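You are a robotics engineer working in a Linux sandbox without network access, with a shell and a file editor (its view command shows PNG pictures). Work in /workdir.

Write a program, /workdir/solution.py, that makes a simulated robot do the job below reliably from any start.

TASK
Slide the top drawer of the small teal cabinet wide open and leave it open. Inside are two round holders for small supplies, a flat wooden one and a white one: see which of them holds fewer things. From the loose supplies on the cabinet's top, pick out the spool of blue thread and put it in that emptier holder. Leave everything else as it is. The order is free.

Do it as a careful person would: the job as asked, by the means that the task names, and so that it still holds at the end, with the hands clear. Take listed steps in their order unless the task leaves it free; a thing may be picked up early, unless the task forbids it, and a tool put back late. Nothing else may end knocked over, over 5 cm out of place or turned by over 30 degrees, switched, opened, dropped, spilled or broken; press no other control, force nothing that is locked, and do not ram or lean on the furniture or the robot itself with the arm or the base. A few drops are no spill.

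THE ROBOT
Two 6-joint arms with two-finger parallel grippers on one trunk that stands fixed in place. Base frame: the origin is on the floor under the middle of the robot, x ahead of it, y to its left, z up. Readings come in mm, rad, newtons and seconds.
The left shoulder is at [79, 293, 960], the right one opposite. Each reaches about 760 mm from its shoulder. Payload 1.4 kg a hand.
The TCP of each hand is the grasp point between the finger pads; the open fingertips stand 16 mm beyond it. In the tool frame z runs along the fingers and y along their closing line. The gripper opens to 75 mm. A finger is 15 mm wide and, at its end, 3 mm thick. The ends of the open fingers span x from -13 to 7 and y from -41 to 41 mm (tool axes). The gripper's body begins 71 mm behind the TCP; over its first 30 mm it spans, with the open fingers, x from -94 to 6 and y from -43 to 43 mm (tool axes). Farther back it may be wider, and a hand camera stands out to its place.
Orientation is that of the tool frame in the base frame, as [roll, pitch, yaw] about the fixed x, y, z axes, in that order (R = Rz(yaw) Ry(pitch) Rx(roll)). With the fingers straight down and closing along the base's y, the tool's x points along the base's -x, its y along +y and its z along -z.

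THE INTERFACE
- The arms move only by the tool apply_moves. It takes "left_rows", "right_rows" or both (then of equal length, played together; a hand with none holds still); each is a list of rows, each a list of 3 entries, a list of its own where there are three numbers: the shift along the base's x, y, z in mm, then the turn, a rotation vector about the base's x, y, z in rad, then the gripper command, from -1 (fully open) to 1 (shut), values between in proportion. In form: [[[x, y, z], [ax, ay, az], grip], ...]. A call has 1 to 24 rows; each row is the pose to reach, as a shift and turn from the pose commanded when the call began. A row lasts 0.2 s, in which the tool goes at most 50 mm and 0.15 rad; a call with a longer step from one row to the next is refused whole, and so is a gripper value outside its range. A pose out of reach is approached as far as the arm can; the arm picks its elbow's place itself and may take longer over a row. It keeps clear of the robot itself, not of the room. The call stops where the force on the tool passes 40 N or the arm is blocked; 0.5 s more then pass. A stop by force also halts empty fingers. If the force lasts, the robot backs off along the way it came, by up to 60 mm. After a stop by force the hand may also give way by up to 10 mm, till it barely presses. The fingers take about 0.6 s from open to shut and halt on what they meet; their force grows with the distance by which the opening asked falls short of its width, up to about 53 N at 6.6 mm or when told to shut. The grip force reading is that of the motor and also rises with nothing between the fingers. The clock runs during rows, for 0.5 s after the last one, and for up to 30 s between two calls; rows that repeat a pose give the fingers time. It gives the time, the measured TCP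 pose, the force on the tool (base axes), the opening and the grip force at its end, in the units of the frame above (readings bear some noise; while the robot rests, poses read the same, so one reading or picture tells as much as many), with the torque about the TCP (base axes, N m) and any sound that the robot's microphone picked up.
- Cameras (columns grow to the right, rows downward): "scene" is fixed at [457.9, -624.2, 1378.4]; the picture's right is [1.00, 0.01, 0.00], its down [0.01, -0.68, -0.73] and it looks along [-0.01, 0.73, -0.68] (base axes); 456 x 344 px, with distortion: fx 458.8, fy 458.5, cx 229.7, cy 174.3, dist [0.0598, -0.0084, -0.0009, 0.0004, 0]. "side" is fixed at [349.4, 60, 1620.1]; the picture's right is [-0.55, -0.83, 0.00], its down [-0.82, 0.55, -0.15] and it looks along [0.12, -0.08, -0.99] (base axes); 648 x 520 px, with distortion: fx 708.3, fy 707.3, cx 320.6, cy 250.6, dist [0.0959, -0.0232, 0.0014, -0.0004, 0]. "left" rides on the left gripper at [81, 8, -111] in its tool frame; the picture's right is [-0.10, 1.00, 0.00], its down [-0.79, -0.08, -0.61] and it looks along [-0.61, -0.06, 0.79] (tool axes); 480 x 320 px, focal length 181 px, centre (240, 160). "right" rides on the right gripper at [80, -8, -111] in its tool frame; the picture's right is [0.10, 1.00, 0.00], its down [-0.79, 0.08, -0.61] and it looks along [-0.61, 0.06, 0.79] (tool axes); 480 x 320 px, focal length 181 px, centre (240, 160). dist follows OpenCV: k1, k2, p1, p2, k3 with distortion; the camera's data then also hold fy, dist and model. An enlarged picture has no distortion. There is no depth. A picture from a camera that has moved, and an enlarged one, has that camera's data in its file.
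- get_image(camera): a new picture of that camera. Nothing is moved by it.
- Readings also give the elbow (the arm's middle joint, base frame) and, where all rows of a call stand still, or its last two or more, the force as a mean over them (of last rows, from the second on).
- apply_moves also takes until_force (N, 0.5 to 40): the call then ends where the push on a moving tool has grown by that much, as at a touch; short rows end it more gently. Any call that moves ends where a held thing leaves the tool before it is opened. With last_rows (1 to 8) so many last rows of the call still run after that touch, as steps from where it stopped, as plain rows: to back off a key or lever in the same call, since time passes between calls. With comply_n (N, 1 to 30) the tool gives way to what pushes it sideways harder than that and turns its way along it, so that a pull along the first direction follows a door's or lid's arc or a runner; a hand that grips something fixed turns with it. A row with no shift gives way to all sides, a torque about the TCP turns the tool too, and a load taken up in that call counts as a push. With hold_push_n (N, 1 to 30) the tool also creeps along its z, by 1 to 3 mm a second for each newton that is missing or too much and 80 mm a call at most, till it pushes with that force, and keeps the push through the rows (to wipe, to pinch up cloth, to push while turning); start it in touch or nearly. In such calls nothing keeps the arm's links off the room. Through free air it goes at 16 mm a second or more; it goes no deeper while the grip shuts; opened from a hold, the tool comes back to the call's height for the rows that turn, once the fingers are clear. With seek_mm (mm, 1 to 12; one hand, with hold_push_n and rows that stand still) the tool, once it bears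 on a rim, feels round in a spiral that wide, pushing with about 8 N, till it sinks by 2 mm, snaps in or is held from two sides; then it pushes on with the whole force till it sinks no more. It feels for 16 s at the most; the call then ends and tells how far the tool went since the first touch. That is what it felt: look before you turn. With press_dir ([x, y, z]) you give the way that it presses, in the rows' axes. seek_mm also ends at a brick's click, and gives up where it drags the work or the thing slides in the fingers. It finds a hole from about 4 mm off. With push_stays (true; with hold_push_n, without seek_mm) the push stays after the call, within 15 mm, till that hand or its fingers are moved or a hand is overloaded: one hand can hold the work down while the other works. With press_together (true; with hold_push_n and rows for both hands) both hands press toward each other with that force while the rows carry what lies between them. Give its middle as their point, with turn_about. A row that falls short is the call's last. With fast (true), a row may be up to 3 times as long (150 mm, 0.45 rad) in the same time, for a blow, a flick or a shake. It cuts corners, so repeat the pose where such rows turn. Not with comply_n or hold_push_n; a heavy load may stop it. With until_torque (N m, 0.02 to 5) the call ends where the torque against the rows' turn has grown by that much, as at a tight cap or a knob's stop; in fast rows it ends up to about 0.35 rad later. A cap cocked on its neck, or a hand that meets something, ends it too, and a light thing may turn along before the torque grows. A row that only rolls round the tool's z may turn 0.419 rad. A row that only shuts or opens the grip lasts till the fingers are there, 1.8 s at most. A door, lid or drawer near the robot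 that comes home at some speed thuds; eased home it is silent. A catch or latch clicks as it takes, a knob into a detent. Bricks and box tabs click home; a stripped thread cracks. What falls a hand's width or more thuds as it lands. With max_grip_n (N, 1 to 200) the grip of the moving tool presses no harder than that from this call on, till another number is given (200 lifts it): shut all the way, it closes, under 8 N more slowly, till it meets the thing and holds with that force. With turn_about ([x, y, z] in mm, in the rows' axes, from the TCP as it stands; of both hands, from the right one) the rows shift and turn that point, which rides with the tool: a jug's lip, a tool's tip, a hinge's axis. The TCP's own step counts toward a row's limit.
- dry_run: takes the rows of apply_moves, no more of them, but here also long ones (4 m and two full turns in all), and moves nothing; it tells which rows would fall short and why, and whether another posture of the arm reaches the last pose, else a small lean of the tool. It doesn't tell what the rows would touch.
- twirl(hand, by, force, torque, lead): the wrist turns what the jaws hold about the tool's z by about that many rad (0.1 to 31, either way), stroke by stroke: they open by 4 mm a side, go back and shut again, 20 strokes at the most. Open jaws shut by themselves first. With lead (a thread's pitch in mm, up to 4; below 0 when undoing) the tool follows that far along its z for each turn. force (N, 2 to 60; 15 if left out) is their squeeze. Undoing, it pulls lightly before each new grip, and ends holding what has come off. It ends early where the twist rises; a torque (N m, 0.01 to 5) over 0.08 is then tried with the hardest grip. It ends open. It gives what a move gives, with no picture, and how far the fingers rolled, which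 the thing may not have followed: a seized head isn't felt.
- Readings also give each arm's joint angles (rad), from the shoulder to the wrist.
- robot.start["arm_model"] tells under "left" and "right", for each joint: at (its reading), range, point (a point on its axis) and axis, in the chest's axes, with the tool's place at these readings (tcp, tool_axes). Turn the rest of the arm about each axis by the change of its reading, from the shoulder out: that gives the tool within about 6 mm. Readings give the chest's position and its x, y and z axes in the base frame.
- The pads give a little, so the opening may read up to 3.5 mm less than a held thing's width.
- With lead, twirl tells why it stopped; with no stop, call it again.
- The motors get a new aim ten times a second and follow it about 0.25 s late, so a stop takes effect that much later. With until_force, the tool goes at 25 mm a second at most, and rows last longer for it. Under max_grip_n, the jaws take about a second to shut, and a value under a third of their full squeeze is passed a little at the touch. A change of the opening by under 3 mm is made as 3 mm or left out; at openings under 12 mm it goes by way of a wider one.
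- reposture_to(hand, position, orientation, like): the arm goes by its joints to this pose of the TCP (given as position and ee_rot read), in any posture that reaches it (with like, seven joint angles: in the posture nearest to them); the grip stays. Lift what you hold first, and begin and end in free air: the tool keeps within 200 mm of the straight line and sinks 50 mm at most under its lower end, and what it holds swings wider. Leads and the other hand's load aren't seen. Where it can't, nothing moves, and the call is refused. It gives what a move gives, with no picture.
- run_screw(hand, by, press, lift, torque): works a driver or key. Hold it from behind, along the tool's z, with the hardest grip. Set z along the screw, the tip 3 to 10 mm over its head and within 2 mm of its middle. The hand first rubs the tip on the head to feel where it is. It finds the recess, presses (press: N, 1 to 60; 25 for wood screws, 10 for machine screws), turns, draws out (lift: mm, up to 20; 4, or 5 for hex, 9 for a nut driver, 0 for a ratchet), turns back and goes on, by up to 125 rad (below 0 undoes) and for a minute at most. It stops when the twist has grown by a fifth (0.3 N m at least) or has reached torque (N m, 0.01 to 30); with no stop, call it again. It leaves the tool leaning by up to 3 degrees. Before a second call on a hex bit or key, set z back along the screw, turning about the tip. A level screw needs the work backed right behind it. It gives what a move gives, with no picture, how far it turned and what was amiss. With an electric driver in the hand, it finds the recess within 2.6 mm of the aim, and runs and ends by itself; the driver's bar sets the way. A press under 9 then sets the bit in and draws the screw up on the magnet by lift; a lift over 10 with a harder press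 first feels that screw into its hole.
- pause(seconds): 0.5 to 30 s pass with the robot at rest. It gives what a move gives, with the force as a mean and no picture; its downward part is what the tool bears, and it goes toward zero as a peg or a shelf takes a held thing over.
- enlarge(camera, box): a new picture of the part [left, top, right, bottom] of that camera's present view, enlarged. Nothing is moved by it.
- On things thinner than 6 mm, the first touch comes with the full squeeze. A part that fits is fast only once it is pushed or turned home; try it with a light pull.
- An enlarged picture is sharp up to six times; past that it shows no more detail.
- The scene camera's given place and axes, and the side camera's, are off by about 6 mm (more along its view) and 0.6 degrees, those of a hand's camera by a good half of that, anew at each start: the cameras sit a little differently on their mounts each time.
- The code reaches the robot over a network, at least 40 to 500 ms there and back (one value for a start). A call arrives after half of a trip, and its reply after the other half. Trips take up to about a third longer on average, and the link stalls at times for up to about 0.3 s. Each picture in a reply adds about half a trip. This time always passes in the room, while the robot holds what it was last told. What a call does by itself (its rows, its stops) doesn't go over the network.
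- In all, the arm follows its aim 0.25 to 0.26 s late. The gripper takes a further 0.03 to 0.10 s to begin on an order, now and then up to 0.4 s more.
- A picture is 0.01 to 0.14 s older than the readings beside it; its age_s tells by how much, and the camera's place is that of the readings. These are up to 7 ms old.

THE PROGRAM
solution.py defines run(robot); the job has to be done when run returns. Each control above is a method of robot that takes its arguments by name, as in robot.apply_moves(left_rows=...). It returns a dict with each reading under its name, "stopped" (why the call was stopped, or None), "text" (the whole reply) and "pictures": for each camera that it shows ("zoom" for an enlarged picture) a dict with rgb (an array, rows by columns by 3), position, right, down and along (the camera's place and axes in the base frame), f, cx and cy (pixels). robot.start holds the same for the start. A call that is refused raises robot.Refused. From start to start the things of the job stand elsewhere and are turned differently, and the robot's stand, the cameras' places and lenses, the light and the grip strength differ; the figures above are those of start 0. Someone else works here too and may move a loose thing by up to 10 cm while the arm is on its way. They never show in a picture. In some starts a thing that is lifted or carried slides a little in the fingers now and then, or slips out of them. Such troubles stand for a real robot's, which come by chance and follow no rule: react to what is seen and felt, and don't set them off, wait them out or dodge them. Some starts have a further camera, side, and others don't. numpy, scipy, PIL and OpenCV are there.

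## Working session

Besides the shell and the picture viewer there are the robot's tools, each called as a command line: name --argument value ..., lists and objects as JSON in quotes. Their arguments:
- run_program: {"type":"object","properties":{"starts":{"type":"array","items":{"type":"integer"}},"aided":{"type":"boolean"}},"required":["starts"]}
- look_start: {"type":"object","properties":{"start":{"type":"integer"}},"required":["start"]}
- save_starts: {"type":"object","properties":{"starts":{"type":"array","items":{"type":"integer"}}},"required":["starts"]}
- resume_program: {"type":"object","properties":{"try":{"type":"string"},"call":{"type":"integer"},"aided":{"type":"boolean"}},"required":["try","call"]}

Start 0 reads:
time: 0.0
left_position: [353.4, 177.9, 846.7]
left_ee_rot: [3.14, 0.007, 3.14]
left_ft_force: [-0.2, -0.7, 0.4]
left_moment: [0.01, 0.02, 0.01]
left_opening: 75.0
left_gripper_force: 0.1
left_joint angles: [0.349, 0.435, 0.0, 1.836, 0.864, 1.574, 0.347]
left_elbow: [183.0, 255.0, 1199.1]
right_position: [378.2, -202.0, 841.3]
right_ee_rot: [3.131, 0.005, -3.141]
right_ft_force: [0.7, 0.1, -0.6]
right_moment: [-0.01, 0.0, 0.0]
right_opening: 75.0
right_gripper_force: 0.0
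right_joint angles: [0.262, 0.499, 0.0, 1.761, 0.873, 1.562, 0.26]
right_elbow: [200.9, -261.9, 1192.1]
chest position: [0.1, -0.0, 959.9]
chest axes: [[1.0, -0.0002, 0.0], [0.0002, 1.0, 0.0], [0.0, 0.0, 1.0]]
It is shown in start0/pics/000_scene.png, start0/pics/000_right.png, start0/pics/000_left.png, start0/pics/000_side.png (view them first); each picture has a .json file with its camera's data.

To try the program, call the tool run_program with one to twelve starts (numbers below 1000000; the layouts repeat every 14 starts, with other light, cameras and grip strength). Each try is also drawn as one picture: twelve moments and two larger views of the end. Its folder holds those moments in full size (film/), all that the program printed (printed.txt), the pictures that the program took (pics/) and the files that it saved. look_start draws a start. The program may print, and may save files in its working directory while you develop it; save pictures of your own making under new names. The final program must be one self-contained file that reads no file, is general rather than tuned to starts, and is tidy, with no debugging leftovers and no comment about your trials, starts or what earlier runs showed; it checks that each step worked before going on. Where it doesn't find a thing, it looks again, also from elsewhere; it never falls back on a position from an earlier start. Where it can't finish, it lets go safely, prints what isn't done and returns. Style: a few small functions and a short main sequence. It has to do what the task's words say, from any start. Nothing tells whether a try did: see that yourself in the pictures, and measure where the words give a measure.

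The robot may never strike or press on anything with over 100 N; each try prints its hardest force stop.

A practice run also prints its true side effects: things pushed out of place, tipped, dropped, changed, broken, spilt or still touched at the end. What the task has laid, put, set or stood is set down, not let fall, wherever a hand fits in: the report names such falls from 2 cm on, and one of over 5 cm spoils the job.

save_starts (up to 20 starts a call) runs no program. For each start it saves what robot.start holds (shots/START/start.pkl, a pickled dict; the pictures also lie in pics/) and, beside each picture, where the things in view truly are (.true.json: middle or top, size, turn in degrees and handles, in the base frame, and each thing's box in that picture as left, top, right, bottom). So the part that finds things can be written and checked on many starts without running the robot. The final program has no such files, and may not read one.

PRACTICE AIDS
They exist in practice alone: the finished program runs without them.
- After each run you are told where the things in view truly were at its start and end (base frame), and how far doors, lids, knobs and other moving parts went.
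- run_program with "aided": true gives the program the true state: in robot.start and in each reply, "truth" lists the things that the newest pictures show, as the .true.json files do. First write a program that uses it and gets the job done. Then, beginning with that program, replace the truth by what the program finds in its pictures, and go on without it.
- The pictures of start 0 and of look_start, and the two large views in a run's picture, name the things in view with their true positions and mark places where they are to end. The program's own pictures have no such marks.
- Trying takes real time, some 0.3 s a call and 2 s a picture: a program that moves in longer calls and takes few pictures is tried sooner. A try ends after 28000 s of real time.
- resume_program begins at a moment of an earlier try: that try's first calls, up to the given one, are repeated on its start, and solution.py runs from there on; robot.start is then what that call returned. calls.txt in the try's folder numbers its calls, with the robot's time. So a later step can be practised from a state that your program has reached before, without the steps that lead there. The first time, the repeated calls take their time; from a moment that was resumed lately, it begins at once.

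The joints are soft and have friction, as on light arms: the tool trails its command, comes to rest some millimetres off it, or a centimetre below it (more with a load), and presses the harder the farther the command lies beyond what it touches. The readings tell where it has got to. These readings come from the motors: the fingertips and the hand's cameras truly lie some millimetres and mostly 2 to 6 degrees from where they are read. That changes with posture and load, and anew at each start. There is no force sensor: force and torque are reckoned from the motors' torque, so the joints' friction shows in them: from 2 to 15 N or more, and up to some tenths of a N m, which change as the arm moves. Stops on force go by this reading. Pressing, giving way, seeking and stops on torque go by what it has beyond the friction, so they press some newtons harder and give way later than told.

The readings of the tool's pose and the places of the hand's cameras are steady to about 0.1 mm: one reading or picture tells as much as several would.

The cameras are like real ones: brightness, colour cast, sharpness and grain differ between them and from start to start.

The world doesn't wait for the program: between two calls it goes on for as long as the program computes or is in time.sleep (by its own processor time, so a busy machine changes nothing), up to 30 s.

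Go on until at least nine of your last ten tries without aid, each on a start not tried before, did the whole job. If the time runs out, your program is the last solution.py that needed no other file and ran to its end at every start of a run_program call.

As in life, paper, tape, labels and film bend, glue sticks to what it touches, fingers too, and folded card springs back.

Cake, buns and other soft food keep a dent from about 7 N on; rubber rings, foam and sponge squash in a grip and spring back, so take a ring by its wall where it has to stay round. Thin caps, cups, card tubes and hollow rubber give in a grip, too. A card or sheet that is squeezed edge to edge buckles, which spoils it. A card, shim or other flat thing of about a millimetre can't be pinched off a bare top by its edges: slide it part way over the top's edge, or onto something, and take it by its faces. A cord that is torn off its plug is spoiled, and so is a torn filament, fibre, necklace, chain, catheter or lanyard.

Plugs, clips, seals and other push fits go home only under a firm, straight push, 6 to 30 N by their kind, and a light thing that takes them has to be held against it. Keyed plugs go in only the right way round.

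```bash
cd /workdir; ls -laR . | head -50; cat start0/pics/*.json; nproc; free -g; python3 -V; pip list 2>/dev/null
```

```text
.:
total 16
drwxr-xr-x  4 agent agent 4096 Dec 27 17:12 .
drwxr-xr-x 22 root  root  4096 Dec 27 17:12 ..
drwxr-xr-x  2 agent agent 4096 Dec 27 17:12 pics
drwxr-xr-x  3 agent agent 4096 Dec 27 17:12 start0

./pics:
total 8
drwxr-xr-x 2 agent agent 4096 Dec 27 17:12 .
drwxr-xr-x 4 agent agent 4096 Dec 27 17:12 ..

./start0:
total 12
drwxr-xr-x 3 agent agent 4096 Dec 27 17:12 .
drwxr-xr-x 4 agent agent 4096 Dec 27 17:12 ..
drwxr-xr-x 2 agent agent 4096 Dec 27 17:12 pics

./start0/pics:
total 1108
drwxr-xr-x 2 agent agent   4096 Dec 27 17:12 .
drwxr-xr-x 3 agent agent   4096 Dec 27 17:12 ..
-rw-r--r-- 1 agent agent    195 Jan  1  1970 000_left.json
-rw-r--r-- 1 agent agent 187095 Jan  1  1970 000_left.png
-rw-r--r-- 1 agent agent    194 Jan  1  1970 000_right.json
-rw-r--r-- 1 agent agent 184381 Jan  1  1970 000_right.png
-rw-r--r-- 1 agent agent    275 Jan  1  1970 000_scene.json
-rw-r--r-- 1 agent agent 204001 Jan  1  1970 000_scene.png
-rw-r--r-- 1 agent agent    273 Jan  1  1970 000_side.json
-rw-r--r-- 1 agent agent 525419 Jan  1  1970 000_side.png
{"position": [271.7, 185.6, 958.1], "right": [0.0994, 0.995, 0.0023], "down": [0.7823, -0.0796, 0.6178], "along": [0.6149, -0.0596, -0.7863], "f": 180.9, "cx": 240.0, "cy": 160.0, "age_s": 0.113}{"position": [297.3, -210.4, 951.7], "right": [-0.0974, 0.9952, 0.0097], "down": [0.784, 0.0708, 0.6167], "along": [0.613, 0.0677, -0.7872], "f": 180.9, "cx": 240.0, "cy": 160.0, "age_s": 0.088}{"position": [457.9, -624.2, 1378.4], "right": [0.9999, 0.0101, 0.0], "down": [0.0069, -0.6807, -0.7326], "along": [-0.0074, 0.7325, -0.6807], "f": 458.8, "cx": 229.7, "cy": 174.3, "fy": 458.5, "dist": [0.0598, -0.0084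, -0.0009, 0.0004, 0], "model": "radial", "age_s": 0.118}{"position": [349.4, 60.0, 1620.1], "right": [-0.5528, -0.8333, 0.0], "down": [-0.8241, 0.5467, -0.1479], "along": [0.1232, -0.0818, -0.989], "f": 708.3, "cx": 320.6, "cy": 250.6, "fy": 707.3, "dist": [0.0959, -0.0232, 0.0014, -0.0004, 0], "model": "radial", "age_s": 0.09}2
               total        used        free      shared  buff/cache   available
Mem:               3           0           3           0           0           3
Swap:              0           0           0
Python 3.13.15
```

View /workdir/start0/pics/000_scene.png

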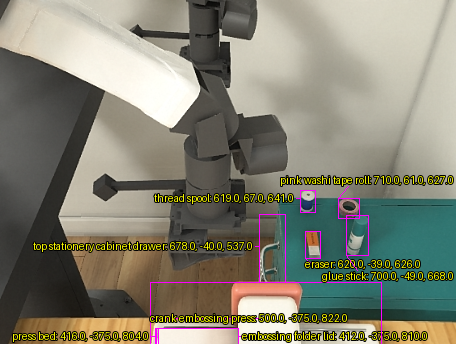

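View /workdir/start0/pics/000_side.png

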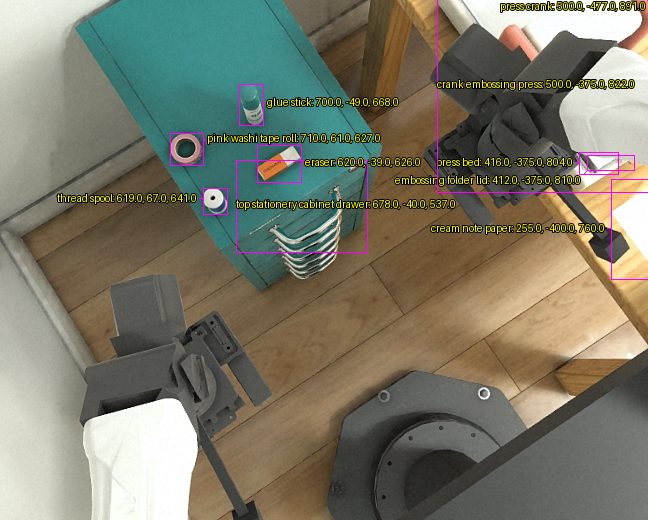

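View /workdir/start0/pics/000_left.png

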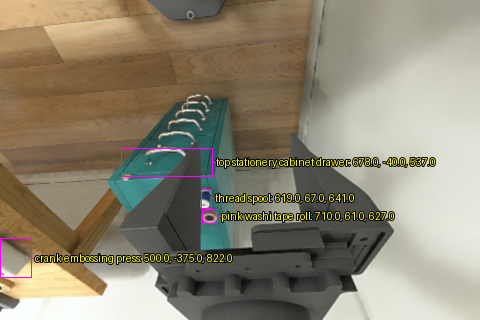

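View /workdir/start0/pics/000_right.png

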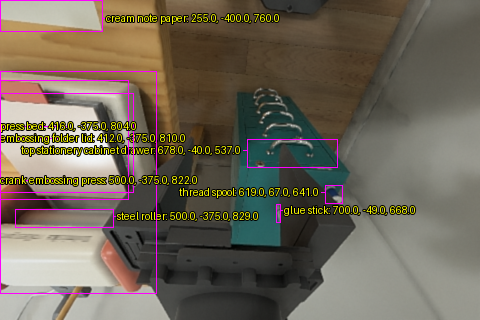

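save_starts --starts '[0,1,2,3,4,5,6,7,8,9,10,11,12,13]'

```text
shots/0: start.pkl, pics/000_scene.true.json, pics/000_right.true.json, pics/000_left.true.json, pics/000_side.true.json
shots/1: start.pkl, pics/000_scene.true.json, pics/000_right.true.json, pics/000_left.true.json, pics/000_side.true.json
shots/2: start.pkl, pics/000_scene.true.json, pics/000_right.true.json, pics/000_left.true.json, pics/000_side.true.json
shots/3: start.pkl, pics/000_scene.true.json, pics/000_right.true.json, pics/000_left.true.json, pics/000_side.true.json
shots/4: start.pkl, pics/000_scene.true.json, pics/000_right.true.json, pics/000_left.true.json, pics/000_side.true.json
shots/5: start.pkl, pics/000_scene.true.json, pics/000_right.true.json, pics/000_left.true.json, pics/000_side.true.json
shots/6: start.pkl, pics/000_scene.true.json, pics/000_right.true.json, pics/000_left.true.json, pics/000_side.true.json
shots/7: start.pkl, pics/000_scene.true.json, pics/000_right.true.json, pics/000_left.true.json, pics/000_side.true.json
shots/8: start.pkl, pics/000_scene.true.json, pics/000_right.true.json, pics/000_left.true.json, pics/000_side.true.json
shots/9: start.pkl, pics/000_scene.true.json, pics/000_right.true.json, pics/000_left.true.json, pics/000_side.true.json
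shots/10: start.pkl, pics/000_scene.true.json, pics/000_right.true.json, pics/000_left.true.json, pics/000_side.true.json
shots/11: start.pkl, pics/000_scene.true.json, pics/000_right.true.json, pics/000_left.true.json, pics/000_side.true.json
shots/12: start.pkl, pics/000_scene.true.json, pics/000_right.true.json, pics/000_left.true.json, pics/000_side.true.json
shots/13: start.pkl, pics/000_scene.true.json, pics/000_right.true.json, pics/000_left.true.json, pics/000_side.true.json
```

```bash
cd /workdir; ls -R shots | head -40; python3 -c "
import numpy, scipy, cv2, PIL; print(numpy.__version__, scipy.__version__, cv2.__version__, PIL.__version__)
try:
    import matplotlib; print(matplotlib.__version__)
except Exception as e: print(e)
"
```

```text
shots:
0
1
10
11
12
13
2
3
4
5
6
7
8
9

shots/0:
pics
start.pkl

shots/0/pics:
000_left.json
000_left.png
000_left.true.json
000_right.json
000_right.png
000_right.true.json
000_scene.json
000_scene.png
000_scene.true.json
000_side.json
000_side.png
000_side.true.json

shots/1:
pics
start.pkl

shots/1/pics:
000_left.json
2.3.5 1.16.1 4.12.0 12.3.0
No module named 'matplotlib'
```

```bash
cd /workdir; cat shots/0/pics/000_side.true.json; echo; python3 -c "
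import pickle
d=pickle.load(open('shots/0/start.pkl','rb'))
for k,v in d.items():
    if k=='pictures':
        for c,p in v.items(): print(c,{a:(b if a!='rgb' else b.shape) for a,b in p.items()})
    else: print(k,repr(v))
"
```

```text
{"time_s": 0.0, "things": [{"name": "top stationery cabinet drawer", "centre": [678.0, -40.0, 537.0], "handles": [[520.0, -40.0, 552.0]], "moves": "slides", "axis": [-1.0, 0.0, 0.0], "now": 0.0, "shut_open": [0.0, 315.0], "box": [236, 160, 367, 252]}, {"name": "thread spool", "centre": [619.0, 67.0, 641.0], "size": [28.0, 28.0, 43.0], "yaw": -17.0, "tilt": 0, "foot_top_z": [620.0, 663.0], "box": [203, 188, 227, 214]}, {"name": "embossing folder lid", "centre": [412.0, -375.0, 810.0], "handles": [[350.0, -375.0, 810.0]], "moves": "turns", "axis": [0.0, 1.0, 0.0], "pivot": [471.0, -375.0, 810.0], "now": -0.0, "shut_open": [0.0, 78.0], "box": [587, 155, 634, 170]}, {"name": "press bed", "centre": [416.0, -375.0, 804.0], "moves": "slides", "axis": [1.0, 0.0, 0.0], "now": 0.0, "shut_open": [0.0, 165.0], "box": [579, 152, 618, 174]}, {"name": "steel roller", "centre": [500.0, -375.0, 829.0], "moves": "turns", "axis": [0.0, -1.0, 0.0], "pivot": [500.0, -375.0, 829.0], "now": 0.0, "shut_open": [0.0, 360.0]}, {"name": "crank embossing press", "centre": [500.0, -375.0, 822.0], "size": [156.0, 300.0, 124.0], "yaw": -90.0, "tilt": 0, "foot_top_z": [760.0, 884.0], "box": [437, -25, 664, 192]}, {"name": "cream note paper", "centre": [255.0, -400.0, 760.0], "corners": [[309.0, -470.0, 760.0], [309.0, -330.0, 760.0], [201.0, -330.0, 760.0], [201.0, -470.0, 760.0]], "top_z": 760.0, "own_corners": [[201.0, -330.0, 760.0], [201.0, -470.0, 760.0], [309.0, -470.0, 760.0], [309.0, -330.0, 760.0]], "lies_open": 1.0, "box": [611, 179, 662, 279]}, {"name": "press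 crank", "centre": [500.0, -477.0, 891.0], "handles": [[500.0, -493.0, 915.0]], "moves": "turns", "axis": [0.0, -1.0, 0.0], "pivot": [500.0, -459.0, 855.0], "now": 0.0, "shut_open": [0.0, 360.0], "box": [639, -25, 663, -4]}, {"name": "eraser", "centre": [620.0, -39.0, 626.0], "size": [62.0, 22.0, 12.0], "yaw": -90.0, "tilt": 0, "foot_top_z": [620.0, 632.0], "box": [257, 145, 301, 182]}, {"name": "glue stick", "centre": [700.0, -49.0, 668.0], "size": [25.0, 24.0, 97.0], "yaw": -90.0, "tilt": 0, "foot_top_z": [620.0, 717.0], "box": [239, 84, 263, 125]}, {"name": "pink washi tape roll", "centre": [710.0, 61.0, 627.0], "size": [43.0, 43.0, 15.0], "yaw": -90.0, "tilt": 0, "foot_top_z": [620.0, 635.0], "box": [170, 133, 203, 165]}]}
stopped None
text 'time: 0.0\nleft_position: [353.4, 177.9, 846.7]\nleft_ee_rot: [3.14, 0.007, 3.14]\nleft_ft_force: [-0.2, -0.7, 0.4]\nleft_moment: [0.01, 0.02, 0.01]\nleft_opening: 75.0\nleft_gripper_force: 0.1\nleft_joint angles: [0.349, 0.435, 0.0, 1.836, 0.864, 1.574, 0.347]\nleft_elbow: [183.0, 255.0, 1199.1]\nright_position: [378.2, -202.0, 841.3]\nright_ee_rot: [3.131, 0.005, -3.141]\nright_ft_force: [0.7, 0.1, -0.6]\nright_moment: [-0.01, 0.0, 0.0]\nright_opening: 75.0\nright_gripper_force: 0.0\nright_joint angles: [0.262, 0.499, 0.0, 1.761, 0.873, 1.562, 0.26]\nright_elbow: [200.9, -261.9, 1192.1]\nchest position: [0.1, -0.0, 959.9]\nchest axes: [[1.0, -0.0002, 0.0], [0.0002, 1.0, 0.0], [0.0, 0.0, 1.0]]'
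time 0.0
left_position [353.4, 177.9, 846.7]
left_ee_rot [3.14, 0.007, 3.14]
left_ft_force [-0.2, -0.7, 0.4]
left_moment [0.01, 0.02, 0.01]
left_opening 75.0
left_gripper_force 0.1
left_joint angles [0.349, 0.435, 0.0, 1.836, 0.864, 1.574, 0.347]
left_elbow [183.0, 255.0, 1199.1]
right_position [378.2, -202.0, 841.3]
right_ee_rot [3.131, 0.005, -3.141]
right_ft_force [0.7, 0.1, -0.6]
right_moment [-0.01, 0.0, 0.0]
right_opening 75.0
right_gripper_force 0.0
right_joint angles [0.262, 0.499, 0.0, 1.761, 0.873, 1.562, 0.26]
right_elbow [200.9, -261.9, 1192.1]
chest position [0.1, -0.0, 959.9]
chest axes [[1.0, -0.0002, 0.0], [0.0002, 1.0, 0.0], [0.0, 0.0, 1.0]]
scene {'position': array([ 457.9, -624.2, 1378.4]), 'right': array([0.9999, 0.0101, 0.    ]), 'down': array([ 0.0069, -0.6807, -0.7326]), 'along': array([-0.0074,  0.7325, -0.6807]), 'f': 458.8, 'cx': 229.7, 'cy': 174.3, 'fy': 458.5, 'dist': array([ 0.0598, -0.0084, -0.0009,  0.0004,  0.    ]), 'model': 'radial', 'age_s': 0.118, 'rgb': (344, 456, 3)}
right {'position': array([ 297.3, -210.4,  951.7]), 'right': array([-0.0974,  0.9952,  0.0097]), 'down': array([0.784 , 0.0708, 0.6167]), 'along': array([ 0.613 ,  0.0677, -0.7872]), 'f': 180.9, 'cx': 240.0, 'cy': 160.0, 'age_s': 0.088, 'rgb': (320, 480, 3)}
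left {'position': array([271.7, 185.6, 958.1]), 'right': array([0.0994, 0.995 , 0.0023]), 'down': array([ 0.7823, -0.0796,  0.6178]), 'along': array([ 0.6149, -0.0596, -0.7863]), 'f': 180.9, 'cx': 240.0, 'cy': 160.0, 'age_s': 0.113, 'rgb': (320, 480, 3)}
side {'position': array([ 349.4,   60. , 1620.1]), 'right': array([-0.5528, -0.8333,  0.    ]), 'down': array([-0.8241,  0.5467, -0.1479]), 'along': array([ 0.1232, -0.0818, -0.989 ]), 'f': 708.3, 'cx': 320.6, 'cy': 250.6, 'fy': 707.3, 'dist': array([ 0.0959, -0.0232,  0.0014, -0.0004,  0.    ]), 'model': 'radial', 'age_s': 0.09, 'rgb': (520, 648, 3)}
arm_model {'left': {'at': [0.34907, 0.43459, 0.0, 1.83661, 0.86376, 1.57464, 0.34784], 'range': [[-2.58309, 3.01942], [-1.53589, 2.05949], [0.0, 0.0], [0.03491, 3.05433], [-1.53589, 1.53589], [0.03491, 3.10669], [-2.05949, 2.05949]], 'point': [[60.0, 300.0, -40.9], [78.8, 293.1, 0.0], [78.8, 293.1, 0.0], [183.2, 255.1, 239.5], [395.6, 177.8, 127.4], [433.2, 164.2, 53.7], [396.3, 177.7, 18.1]], 'axis': [[0.0, 0.0, -1.0], [0.342, 0.9397, 0.0], [0.0, 0.0, 0.0], [0.342, 0.9397, 0.0], [0.342, 0.9397, 0.0], [0.9397, -0.342, 0.0066], [-0.0075, -0.0013, 1.0]], 'slides': [False, False, False, False, False, False, False], 'tcp': [353.3, 177.9, -113.2], 'tool_axes': [[-1.0, 0.0012, -0.0075], [0.0012, 1.0, 0.0013], [0.0075, 0.0013, -1.0]]}, 'right': {'at': [0.26128, 0.49969, 0.0, 1.76156, 0.87284, 1.56259, 0.26058], 'range': [[-2.58309, 3.01942], [-1.53589, 2.05949], [0.0, 0.0], [0.03491, 3.05433], [-1.53589, 1.53589], [0.03491, 3.10669], [-2.05949, 2.05949]], 'point': [[60.0, -300.0, -40.9], [79.3, -294.8, 0.0], [79.3, -294.8, 0.0], [201.5, -262.1, 231.7], [420.9, -203.5, 121.9], [459.6, -193.1, 48.2], [421.6, -203.0, 12.6]], 'axis': [[0.0, 0.0, 1.0], [-0.2584, 0.966, 0.0], [0.0, 0.0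, 0.0], [-0.2584, 0.966, 0.0], [-0.2584, 0.966, 0.0], [-0.966, -0.2584, -0.0073], [0.005, 0.0098, -0.9999]], 'slides': [False, False, False, False, False, False, False], 'tcp': [378.3, -201.7, -118.6], 'tool_axes': [[-1.0, -0.0008, -0.005], [-0.0009, 1.0, 0.0098], [0.005, 0.0098, -0.9999]]}}
```

```bash
cd /workdir; python3 -c "
import pickle,json,glob
for s in range(14):
    d=pickle.load(open(f'shots/{s}/start.pkl','rb'))
    print('==',s,list(d['pictures']),d['left_position'],d['right_position'],d['chest position'], d['pictures']['scene']['position'], d['pictures'].get('side',{}).get('position'))
    seen={}
    for f in glob.glob(f'shots/{s}/pics/*.true.json'):
        j=json.load(open(f))
        for t in (j if isinstance(j,list) else j.get('things',[])):
            seen[t['name']]={k:v for k,v in t.items() if k not in('box','name')}
    for k,v in seen.items():
        if 'press' in k or 'emboss' in k or 'roller' in k: continue
        print('  ',k,v)
"
```

```text
== 0 ['scene', 'right', 'left', 'side'] [353.4, 177.9, 846.7] [378.2, -202.0, 841.3] [0.1, -0.0, 959.9] [ 457.9 -624.2 1378.4] [ 349.4   60.  1620.1]
   top stationery cabinet drawer {'centre': [678.0, -40.0, 537.0], 'handles': [[520.0, -40.0, 552.0]], 'moves': 'slides', 'axis': [-1.0, 0.0, 0.0], 'now': 0.0, 'shut_open': [0.0, 315.0]}
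   thread spool {'centre': [619.0, 67.0, 641.0], 'size': [28.0, 28.0, 43.0], 'yaw': -17.0, 'tilt': 0, 'foot_top_z': [620.0, 663.0]}
   cream note paper {'centre': [255.0, -400.0, 760.0], 'corners': [[309.0, -470.0, 760.0], [309.0, -330.0, 760.0], [201.0, -330.0, 760.0], [201.0, -470.0, 760.0]], 'top_z': 760.0, 'own_corners': [[201.0, -330.0, 760.0], [201.0, -470.0, 760.0], [309.0, -470.0, 760.0], [309.0, -330.0, 760.0]], 'lies_open': 1.0}
   eraser {'centre': [620.0, -39.0, 626.0], 'size': [62.0, 22.0, 12.0], 'yaw': -90.0, 'tilt': 0, 'foot_top_z': [620.0, 632.0]}
   glue stick {'centre': [700.0, -49.0, 668.0], 'size': [25.0, 24.0, 97.0], 'yaw': -90.0, 'tilt': 0, 'foot_top_z': [620.0, 717.0]}
   pink washi tape roll {'centre': [710.0, 61.0, 627.0], 'size': [43.0, 43.0, 15.0], 'yaw': -90.0, 'tilt': 0, 'foot_top_z': [620.0, 635.0]}
== 1 ['scene', 'right', 'left', 'side'] [345.5, 191.0, 894.1] [371.9, -130.2, 884.1] [0.0, -0.1, 960.0] [ 856.   174.7 1415.8] [ 124.3  101.7 1545.6]
   top stationery cabinet drawer {'centre': [678.0, 10.0, 537.0], 'handles': [[520.0, 10.0, 552.0]], 'moves': 'slides', 'axis': [-1.0, 0.0, 0.0], 'now': 0.0, 'shut_open': [0.0, 315.0]}
   thread spool {'centre': [584.0, 105.0, 641.0], 'size': [28.0, 28.0, 43.0], 'yaw': 113.0, 'tilt': 0, 'foot_top_z': [620.0, 663.0]}
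   cream note paper {'centre': [255.0, -350.0, 760.0], 'corners': [[309.0, -420.0, 760.0], [309.0, -280.0, 760.0], [201.0, -280.0, 760.0], [201.0, -420.0, 760.0]], 'top_z': 760.0, 'own_corners': [[201.0, -280.0, 760.0], [201.0, -420.0, 760.0], [309.0, -420.0, 760.0], [309.0, -280.0, 760.0]], 'lies_open': 1.0}
   eraser {'centre': [620.0, -93.0, 626.0], 'size': [62.0, 22.0, 12.0], 'yaw': -90.0, 'tilt': 0, 'foot_top_z': [620.0, 632.0]}
   glue stick {'centre': [700.0, -103.0, 668.0], 'size': [25.0, 24.0, 97.0], 'yaw': -90.0, 'tilt': 0, 'foot_top_z': [620.0, 717.0]}
   pink washi tape roll {'centre': [710.0, 7.0, 627.0], 'size': [43.0, 43.0, 15.0], 'yaw': -90.0, 'tilt': 0, 'foot_top_z': [620.0, 635.0]}
== 2 ['scene', 'right', 'left', 'side'] [294.4, 415.9, 847.8] [269.0, 34.6, 847.9] [-0.1, 0.0, 960.0] [ 824.5   62.6 1466.8] [ 320.   359.  1636.3]
   top stationery cabinet drawer {'centre': [543.0, 415.0, 537.0], 'handles': [[431.0, 304.0, 552.0]], 'moves': 'slides', 'axis': [-0.71, -0.71, 0.0], 'now': 0.0, 'shut_open': [0.0, 315.0]}
   thread spool {'centre': [530.0, 407.0, 641.0], 'size': [28.0, 28.0, 43.0], 'yaw': 137.0, 'tilt': 0, 'foot_top_z': [620.0, 663.0]}
   cream note paper {'centre': [499.0, -138.0, 760.0], 'corners': [[586.0, -149.0, 760.0], [487.0, -50.0, 760.0], [411.0, -127.0, 760.0], [510.0, -226.0, 760.0]], 'top_z': 760.0, 'own_corners': [[411.0, -127.0, 760.0], [510.0, -226.0, 760.0], [586.0, -149.0, 760.0], [487.0, -50.0, 760.0]], 'lies_open': 1.0}
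   eraser {'centre': [675.0, 462.0, 626.0], 'size': [62.0, 22.0, 12.0], 'yaw': -45.0, 'tilt': 0, 'foot_top_z': [620.0, 632.0]}
== 3 ['scene', 'right', 'left', 'side'] [366.9, 149.0, 935.2] [365.3, -147.8, 872.7] [-0.1, -0.0, 960.1] [ 793.3 -312.9 1343.9] [ 205.6 -129.6 1558.7]
   top stationery cabinet drawer {'centre': [628.0, 10.0, 537.0], 'handles': [[470.0, 10.0, 552.0]], 'moves': 'slides', 'axis': [-1.0, 0.0, 0.0], 'now': 0.0, 'shut_open': [0.0, 315.0]}
   thread spool {'centre': [538.0, 102.0, 641.0], 'size': [28.0, 28.0, 43.0], 'yaw': -141.0, 'tilt': 0, 'foot_top_z': [620.0, 663.0]}
   eraser {'centre': [612.0, -50.0, 626.0], 'size': [62.0, 22.0, 12.0], 'yaw': -90.0, 'tilt': 0, 'foot_top_z': [620.0, 632.0]}
   glue stick {'centre': [692.0, -60.0, 668.0], 'size': [25.0, 24.0, 97.0], 'yaw': -90.0, 'tilt': 0, 'foot_top_z': [620.0, 717.0]}
== 4 ['scene', 'right', 'left', 'side'] [353.0, 179.7, 927.2] [374.2, -122.2, 851.1] [-0.1, 0.1, 960.2] [ 859.2 -315.5 1371.7] [ 199.3  112.2 1551.4]
   top stationery cabinet drawer {'centre': [728.0, 10.0, 537.0], 'handles': [[570.0, 10.0, 552.0]], 'moves': 'slides', 'axis': [-1.0, 0.0, 0.0], 'now': 0.0, 'shut_open': [0.0, 315.0]}
   thread spool {'centre': [647.0, 91.0, 641.0], 'size': [28.0, 28.0, 43.0], 'yaw': 158.0, 'tilt': 0, 'foot_top_z': [620.0, 663.0]}
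   cream note paper {'centre': [305.0, -350.0, 760.0], 'corners': [[359.0, -420.0, 760.0], [359.0, -280.0, 760.0], [251.0, -280.0, 760.0], [251.0, -420.0, 760.0]], 'top_z': 760.0, 'own_corners': [[251.0, -280.0, 760.0], [251.0, -420.0, 760.0], [359.0, -420.0, 760.0], [359.0, -280.0, 760.0]], 'lies_open': 1.0}
   eraser {'centre': [729.0, -50.0, 626.0], 'size': [62.0, 22.0, 12.0], 'yaw': -90.0, 'tilt': 0, 'foot_top_z': [620.0, 632.0]}
== 5 ['scene', 'right', 'left', 'side'] [312.3, 118.1, 942.8] [341.8, -198.8, 872.0] [-0.0, -0.0, 959.9] [ 782.5  243.6 1376. ] [ 166.7 -101.  1561.5]
   top stationery cabinet drawer {'centre': [628.0, -40.0, 537.0], 'handles': [[470.0, -40.0, 552.0]], 'moves': 'slides', 'axis': [-1.0, 0.0, 0.0], 'now': 0.0, 'shut_open': [0.0, 315.0]}
   thread spool {'centre': [548.0, -16.0, 641.0], 'size': [28.0, 28.0, 43.0], 'yaw': 17.0, 'tilt': 0, 'foot_top_z': [620.0, 663.0]}
   cream note paper {'centre': [205.0, -400.0, 760.0], 'corners': [[259.0, -470.0, 760.0], [259.0, -330.0, 760.0], [151.0, -330.0, 760.0], [151.0, -470.0, 760.0]], 'top_z': 760.0, 'own_corners': [[151.0, -330.0, 760.0], [151.0, -470.0, 760.0], [259.0, -470.0, 760.0], [259.0, -330.0, 760.0]], 'lies_open': 1.0}
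   eraser {'centre': [624.0, -100.0, 626.0], 'size': [62.0, 22.0, 12.0], 'yaw': -90.0, 'tilt': 0, 'foot_top_z': [620.0, 632.0]}
   glue stick {'centre': [704.0, -110.0, 668.0], 'size': [25.0, 24.0, 97.0], 'yaw': -90.0, 'tilt': 0, 'foot_top_z': [620.0, 717.0]}
== 6 ['scene', 'right', 'left', 'side'] [401.8, 178.8, 847.0] [355.1, -173.7, 842.2] [-0.1, 0.0, 960.2] [  -7.6 -557.  1190.2] [ 358.7 -110.  1567.4]
   top stationery cabinet drawer {'centre': [728.0, 10.0, 537.0], 'handles': [[570.0, 10.0, 552.0]], 'moves': 'slides', 'axis': [-1.0, 0.0, 0.0], 'now': 0.0, 'shut_open': [0.0, 315.0]}
   thread spool {'centre': [665.0, -52.0, 641.0], 'size': [28.0, 28.0, 43.0], 'yaw': -42.0, 'tilt': 0, 'foot_top_z': [620.0, 663.0]}
   cream note paper {'centre': [305.0, -350.0, 760.0], 'corners': [[359.0, -420.0, 760.0], [359.0, -280.0, 760.0], [251.0, -280.0, 760.0], [251.0, -420.0, 760.0]], 'top_z': 760.0, 'own_corners': [[251.0, -280.0, 760.0], [251.0, -420.0, 760.0], [359.0, -420.0, 760.0], [359.0, -280.0, 760.0]], 'lies_open': 1.0}
== 7 ['scene', 'right', 'left', 'side'] [270.6, -45.3, 845.1] [283.1, -349.6, 943.8] [-0.0, 0.2, 960.0] [ 923.7 -340.5 1452.6] [ 371.   -18.8 1590.6]
   top stationery cabinet drawer {'centre': [522.0, -507.0, 537.0], 'handles': [[410.0, -396.0, 552.0]], 'moves': 'slides', 'axis': [-0.71, 0.71, 0.0], 'now': 0.0, 'shut_open': [0.0, 315.0]}
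   thread spool {'centre': [597.0, -409.0, 641.0], 'size': [28.0, 28.0, 43.0], 'yaw': -146.0, 'tilt': 0, 'foot_top_z': [620.0, 663.0]}
   cream note paper {'centre': [-32.0, -463.0, 760.0], 'corners': [[-43.0, -551.0, 760.0], [56.0, -452.0, 760.0], [-21.0, -375.0, 760.0], [-120.0, -474.0, 760.0]], 'top_z': 760.0, 'own_corners': [[-21.0, -375.0, 760.0], [-120.0, -474.0, 760.0], [-43.0, -551.0, 760.0], [56.0, -452.0, 760.0]], 'lies_open': 1.0}
== 8 ['scene', 'right', 'left', 'side'] [327.1, 70.1, 893.1] [324.8, -223.1, 876.3] [-0.0, -0.2, 959.8] [ 279.4 -726.2 1249.9] [ 199.   -51.8 1552.9]
   top stationery cabinet drawer {'centre': [678.0, -40.0, 537.0], 'handles': [[520.0, -40.0, 552.0]], 'moves': 'slides', 'axis': [-1.0, 0.0, 0.0], 'now': 0.0, 'shut_open': [0.0, 315.0]}
   thread spool {'centre': [572.0, -28.0, 641.0], 'size': [28.0, 28.0, 43.0], 'yaw': 85.0, 'tilt': 0, 'foot_top_z': [620.0, 663.0]}
   cream note paper {'centre': [255.0, -400.0, 760.0], 'corners': [[309.0, -470.0, 760.0], [309.0, -330.0, 760.0], [201.0, -330.0, 760.0], [201.0, -470.0, 760.0]], 'top_z': 760.0, 'own_corners': [[201.0, -330.0, 760.0], [201.0, -470.0, 760.0], [309.0, -470.0, 760.0], [309.0, -330.0, 760.0]], 'lies_open': 1.0}
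   eraser {'centre': [674.0, -100.0, 626.0], 'size': [62.0, 22.0, 12.0], 'yaw': -90.0, 'tilt': 0, 'foot_top_z': [620.0, 632.0]}
== 9 ['scene', 'right', 'left', 'side'] [369.2, 140.3, 913.0] [375.3, -122.3, 889.4] [-0.0, -0.0, 960.0] [ 823.1  176.5 1423.4] [ 252.1   60.8 1568. ]
   top stationery cabinet drawer {'centre': [678.0, 10.0, 537.0], 'handles': [[520.0, 10.0, 552.0]], 'moves': 'slides', 'axis': [-1.0, 0.0, 0.0], 'now': 0.0, 'shut_open': [0.0, 315.0]}
   thread spool {'centre': [602.0, 15.0, 641.0], 'size': [28.0, 28.0, 43.0], 'yaw': -80.0, 'tilt': 0, 'foot_top_z': [620.0, 663.0]}
   cream note paper {'centre': [255.0, -350.0, 760.0], 'corners': [[309.0, -420.0, 760.0], [309.0, -280.0, 760.0], [201.0, -280.0, 760.0], [201.0, -420.0, 760.0]], 'top_z': 760.0, 'own_corners': [[201.0, -280.0, 760.0], [201.0, -420.0, 760.0], [309.0, -420.0, 760.0], [309.0, -280.0, 760.0]], 'lies_open': 1.0}
   eraser {'centre': [655.0, -50.0, 626.0], 'size': [62.0, 22.0, 12.0], 'yaw': -90.0, 'tilt': 0, 'foot_top_z': [620.0, 632.0]}
   glue stick {'centre': [735.0, -60.0, 668.0], 'size': [25.0, 24.0, 97.0], 'yaw': -90.0, 'tilt': 0, 'foot_top_z': [620.0, 717.0]}
== 10 ['scene', 'right', 'left', 'side'] [386.5, 193.3, 866.1] [360.9, -163.6, 860.9] [-0.0, -0.1, 959.9] [ 412.9 -588.3 1324.1] [ 242.8   94.8 1565.6]
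   top stationery cabinet drawer {'centre': [678.0, 10.0, 537.0], 'handles': [[520.0, 10.0, 552.0]], 'moves': 'slides', 'axis': [-1.0, 0.0, 0.0], 'now': 0.0, 'shut_open': [0.0, 315.0]}
   thread spool {'centre': [671.0, 23.0, 641.0], 'size': [28.0, 28.0, 43.0], 'yaw': -27.0, 'tilt': 0, 'foot_top_z': [620.0, 663.0]}
   cream note paper {'centre': [255.0, -350.0, 760.0], 'corners': [[309.0, -420.0, 760.0], [309.0, -280.0, 760.0], [201.0, -280.0, 760.0], [201.0, -420.0, 760.0]], 'top_z': 760.0, 'own_corners': [[201.0, -280.0, 760.0], [201.0, -420.0, 760.0], [309.0, -420.0, 760.0], [309.0, -280.0, 760.0]], 'lies_open': 1.0}
   eraser {'centre': [620.0, -15.0, 626.0], 'size': [62.0, 22.0, 12.0], 'yaw': -90.0, 'tilt': 0, 'foot_top_z': [620.0, 632.0]}
   pink washi tape roll {'centre': [710.0, 85.0, 627.0], 'size': [43.0, 43.0, 15.0], 'yaw': -90.0, 'tilt': 0, 'foot_top_z': [620.0, 635.0]}
   glue stick {'centre': [700.0, -25.0, 668.0], 'size': [25.0, 24.0, 97.0], 'yaw': -90.0, 'tilt': 0, 'foot_top_z': [620.0, 717.0]}
== 11 ['scene', 'right', 'left', 'side'] [320.7, 93.6, 943.2] [363.6, -156.1, 897.4] [0.0, -0.1, 960.0] [ 101.9 -825.7 1585.9] [ 597.9  -92.4 1579.1]
   top stationery cabinet drawer {'centre': [728.0, -40.0, 537.0], 'handles': [[570.0, -40.0, 552.0]], 'moves': 'slides', 'axis': [-1.0, 0.0, 0.0], 'now': 0.0, 'shut_open': [0.0, 315.0]}
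   thread spool {'centre': [652.0, 75.0, 641.0], 'size': [28.0, 28.0, 43.0], 'yaw': 152.0, 'tilt': 0, 'foot_top_z': [620.0, 663.0]}
   cream note paper {'centre': [305.0, -400.0, 760.0], 'corners': [[359.0, -470.0, 760.0], [359.0, -330.0, 760.0], [251.0, -330.0, 760.0], [251.0, -470.0, 760.0]], 'top_z': 760.0, 'own_corners': [[251.0, -330.0, 760.0], [251.0, -470.0, 760.0], [359.0, -470.0, 760.0], [359.0, -330.0, 760.0]], 'lies_open': 1.0}
   eraser {'centre': [670.0, -57.0, 626.0], 'size': [62.0, 22.0, 12.0], 'yaw': -90.0, 'tilt': 0, 'foot_top_z': [620.0, 632.0]}
== 12 ['scene', 'right', 'left', 'side'] [372.7, 132.1, 860.5] [364.1, -153.0, 933.8] [-0.1, -0.1, 960.0] [   5.9 -559.7 1252. ] [ 251.2   64.1 1562. ]
   top stationery cabinet drawer {'centre': [678.0, 10.0, 537.0], 'handles': [[520.0, 10.0, 552.0]], 'moves': 'slides', 'axis': [-1.0, 0.0, 0.0], 'now': 0.0, 'shut_open': [0.0, 315.0]}
   thread spool {'centre': [577.0, -64.0, 641.0], 'size': [28.0, 28.0, 43.0], 'yaw': 146.0, 'tilt': 0, 'foot_top_z': [620.0, 663.0]}
   cream note paper {'centre': [255.0, -350.0, 760.0], 'corners': [[309.0, -420.0, 760.0], [309.0, -280.0, 760.0], [201.0, -280.0, 760.0], [201.0, -420.0, 760.0]], 'top_z': 760.0, 'own_corners': [[201.0, -280.0, 760.0], [201.0, -420.0, 760.0], [309.0, -420.0, 760.0], [309.0, -280.0, 760.0]], 'lies_open': 1.0}
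   eraser {'centre': [620.0, -108.0, 626.0], 'size': [62.0, 22.0, 12.0], 'yaw': -90.0, 'tilt': 0, 'foot_top_z': [620.0, 632.0]}
   glue stick {'centre': [700.0, -118.0, 668.0], 'size': [25.0, 24.0, 97.0], 'yaw': -90.0, 'tilt': 0, 'foot_top_z': [620.0, 717.0]}
   pink washi tape roll {'centre': [710.0, -8.0, 627.0], 'size': [43.0, 43.0, 15.0], 'yaw': -90.0, 'tilt': 0, 'foot_top_z': [620.0, 635.0]}
== 13 ['scene', 'right', 'left', 'side'] [346.6, 188.3, 938.0] [364.8, -149.8, 896.8] [0.0, 0.2, 960.1] [ 694.7 -509.  1308.5] [ 206.6 -137.8 1549.8]
   top stationery cabinet drawer {'centre': [678.0, 10.0, 537.0], 'handles': [[520.0, 10.0, 552.0]], 'moves': 'slides', 'axis': [-1.0, 0.0, 0.0], 'now': 0.0, 'shut_open': [0.0, 315.0]}
   thread spool {'centre': [617.0, 133.0, 641.0], 'size': [28.0, 28.0, 43.0], 'yaw': -99.0, 'tilt': 0, 'foot_top_z': [620.0, 663.0]}
   cream note paper {'centre': [255.0, -350.0, 760.0], 'corners': [[309.0, -420.0, 760.0], [309.0, -280.0, 760.0], [201.0, -280.0, 760.0], [201.0, -420.0, 760.0]], 'top_z': 760.0, 'own_corners': [[201.0, -280.0, 760.0], [201.0, -420.0, 760.0], [309.0, -420.0, 760.0], [309.0, -280.0, 760.0]], 'lies_open': 1.0}
   eraser {'centre': [620.0, -86.0, 626.0], 'size': [62.0, 22.0, 12.0], 'yaw': -90.0, 'tilt': 0, 'foot_top_z': [620.0, 632.0]}
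   glue stick {'centre': [700.0, -96.0, 668.0], 'size': [25.0, 24.0, 97.0], 'yaw': -90.0, 'tilt': 0, 'foot_top_z': [620.0, 717.0]}
```

```bash
cd /workdir; mkdir -p dev viz; cat > dev/mont.py <<'E'
import sys,cv2,numpy as np
def mont(ims,cols,size=None,labels=None):
    if size is None: size=(max(i.shape[1] for i in ims),max(i.shape[0] for i in ims))
    rows=(len(ims)+cols-1)//cols
    out=np.zeros((rows*size[1],cols*size[0],3),np.uint8)
    for k,i in enumerate(ims):
        s=min(size[0]/i.shape[1],size[1]/i.shape[0])
        j=cv2.resize(i,None,fx=s,fy=s,interpolation=cv2.INTER_AREA if s<1 else cv2.INTER_CUBIC)[:size[1],:size[0]].copy()
        if labels: cv2.putText(j,str(labels[k]),(4,18),0,0.55,(0,0,0),3);cv2.putText(j,str(labels[k]),(4,18),0,0.55,(255,255,0),1)
        out[(k//cols)*size[1]:(k//cols)*size[1]+j.shape[0],(k%cols)*size[0]:(k%cols)*size[0]+j.shape[1]]=j
    return out
if __name__=='__main__':
    out=sys.argv[1];cols=int(sys.argv[2]);w,h=map(int,sys.argv[3].split('x'))
    fs=sys.argv[4:]
    cv2.imwrite(out,mont([cv2.imread(f) for f in fs],cols,(w,h),['/'.join([f.split('/')[-3],f.split('/')[-1][:-4]]) if f.count('/')>1 else f for f in fs]))
E
python3 dev/mont.py viz/scene.png 4 456x344 $(for s in $(seq 0 13); do echo shots/$s/pics/000_scene.png; done)
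python3 dev/mont.py viz/side.png 4 486x390 $(for s in $(seq 0 13); do echo shots/$s/pics/000_side.png; done)
python3 dev/mont.py viz/left.png 4 480x320 $(for s in $(seq 0 13); do echo shots/$s/pics/000_left.png; done)
```

```text
(no output)
```

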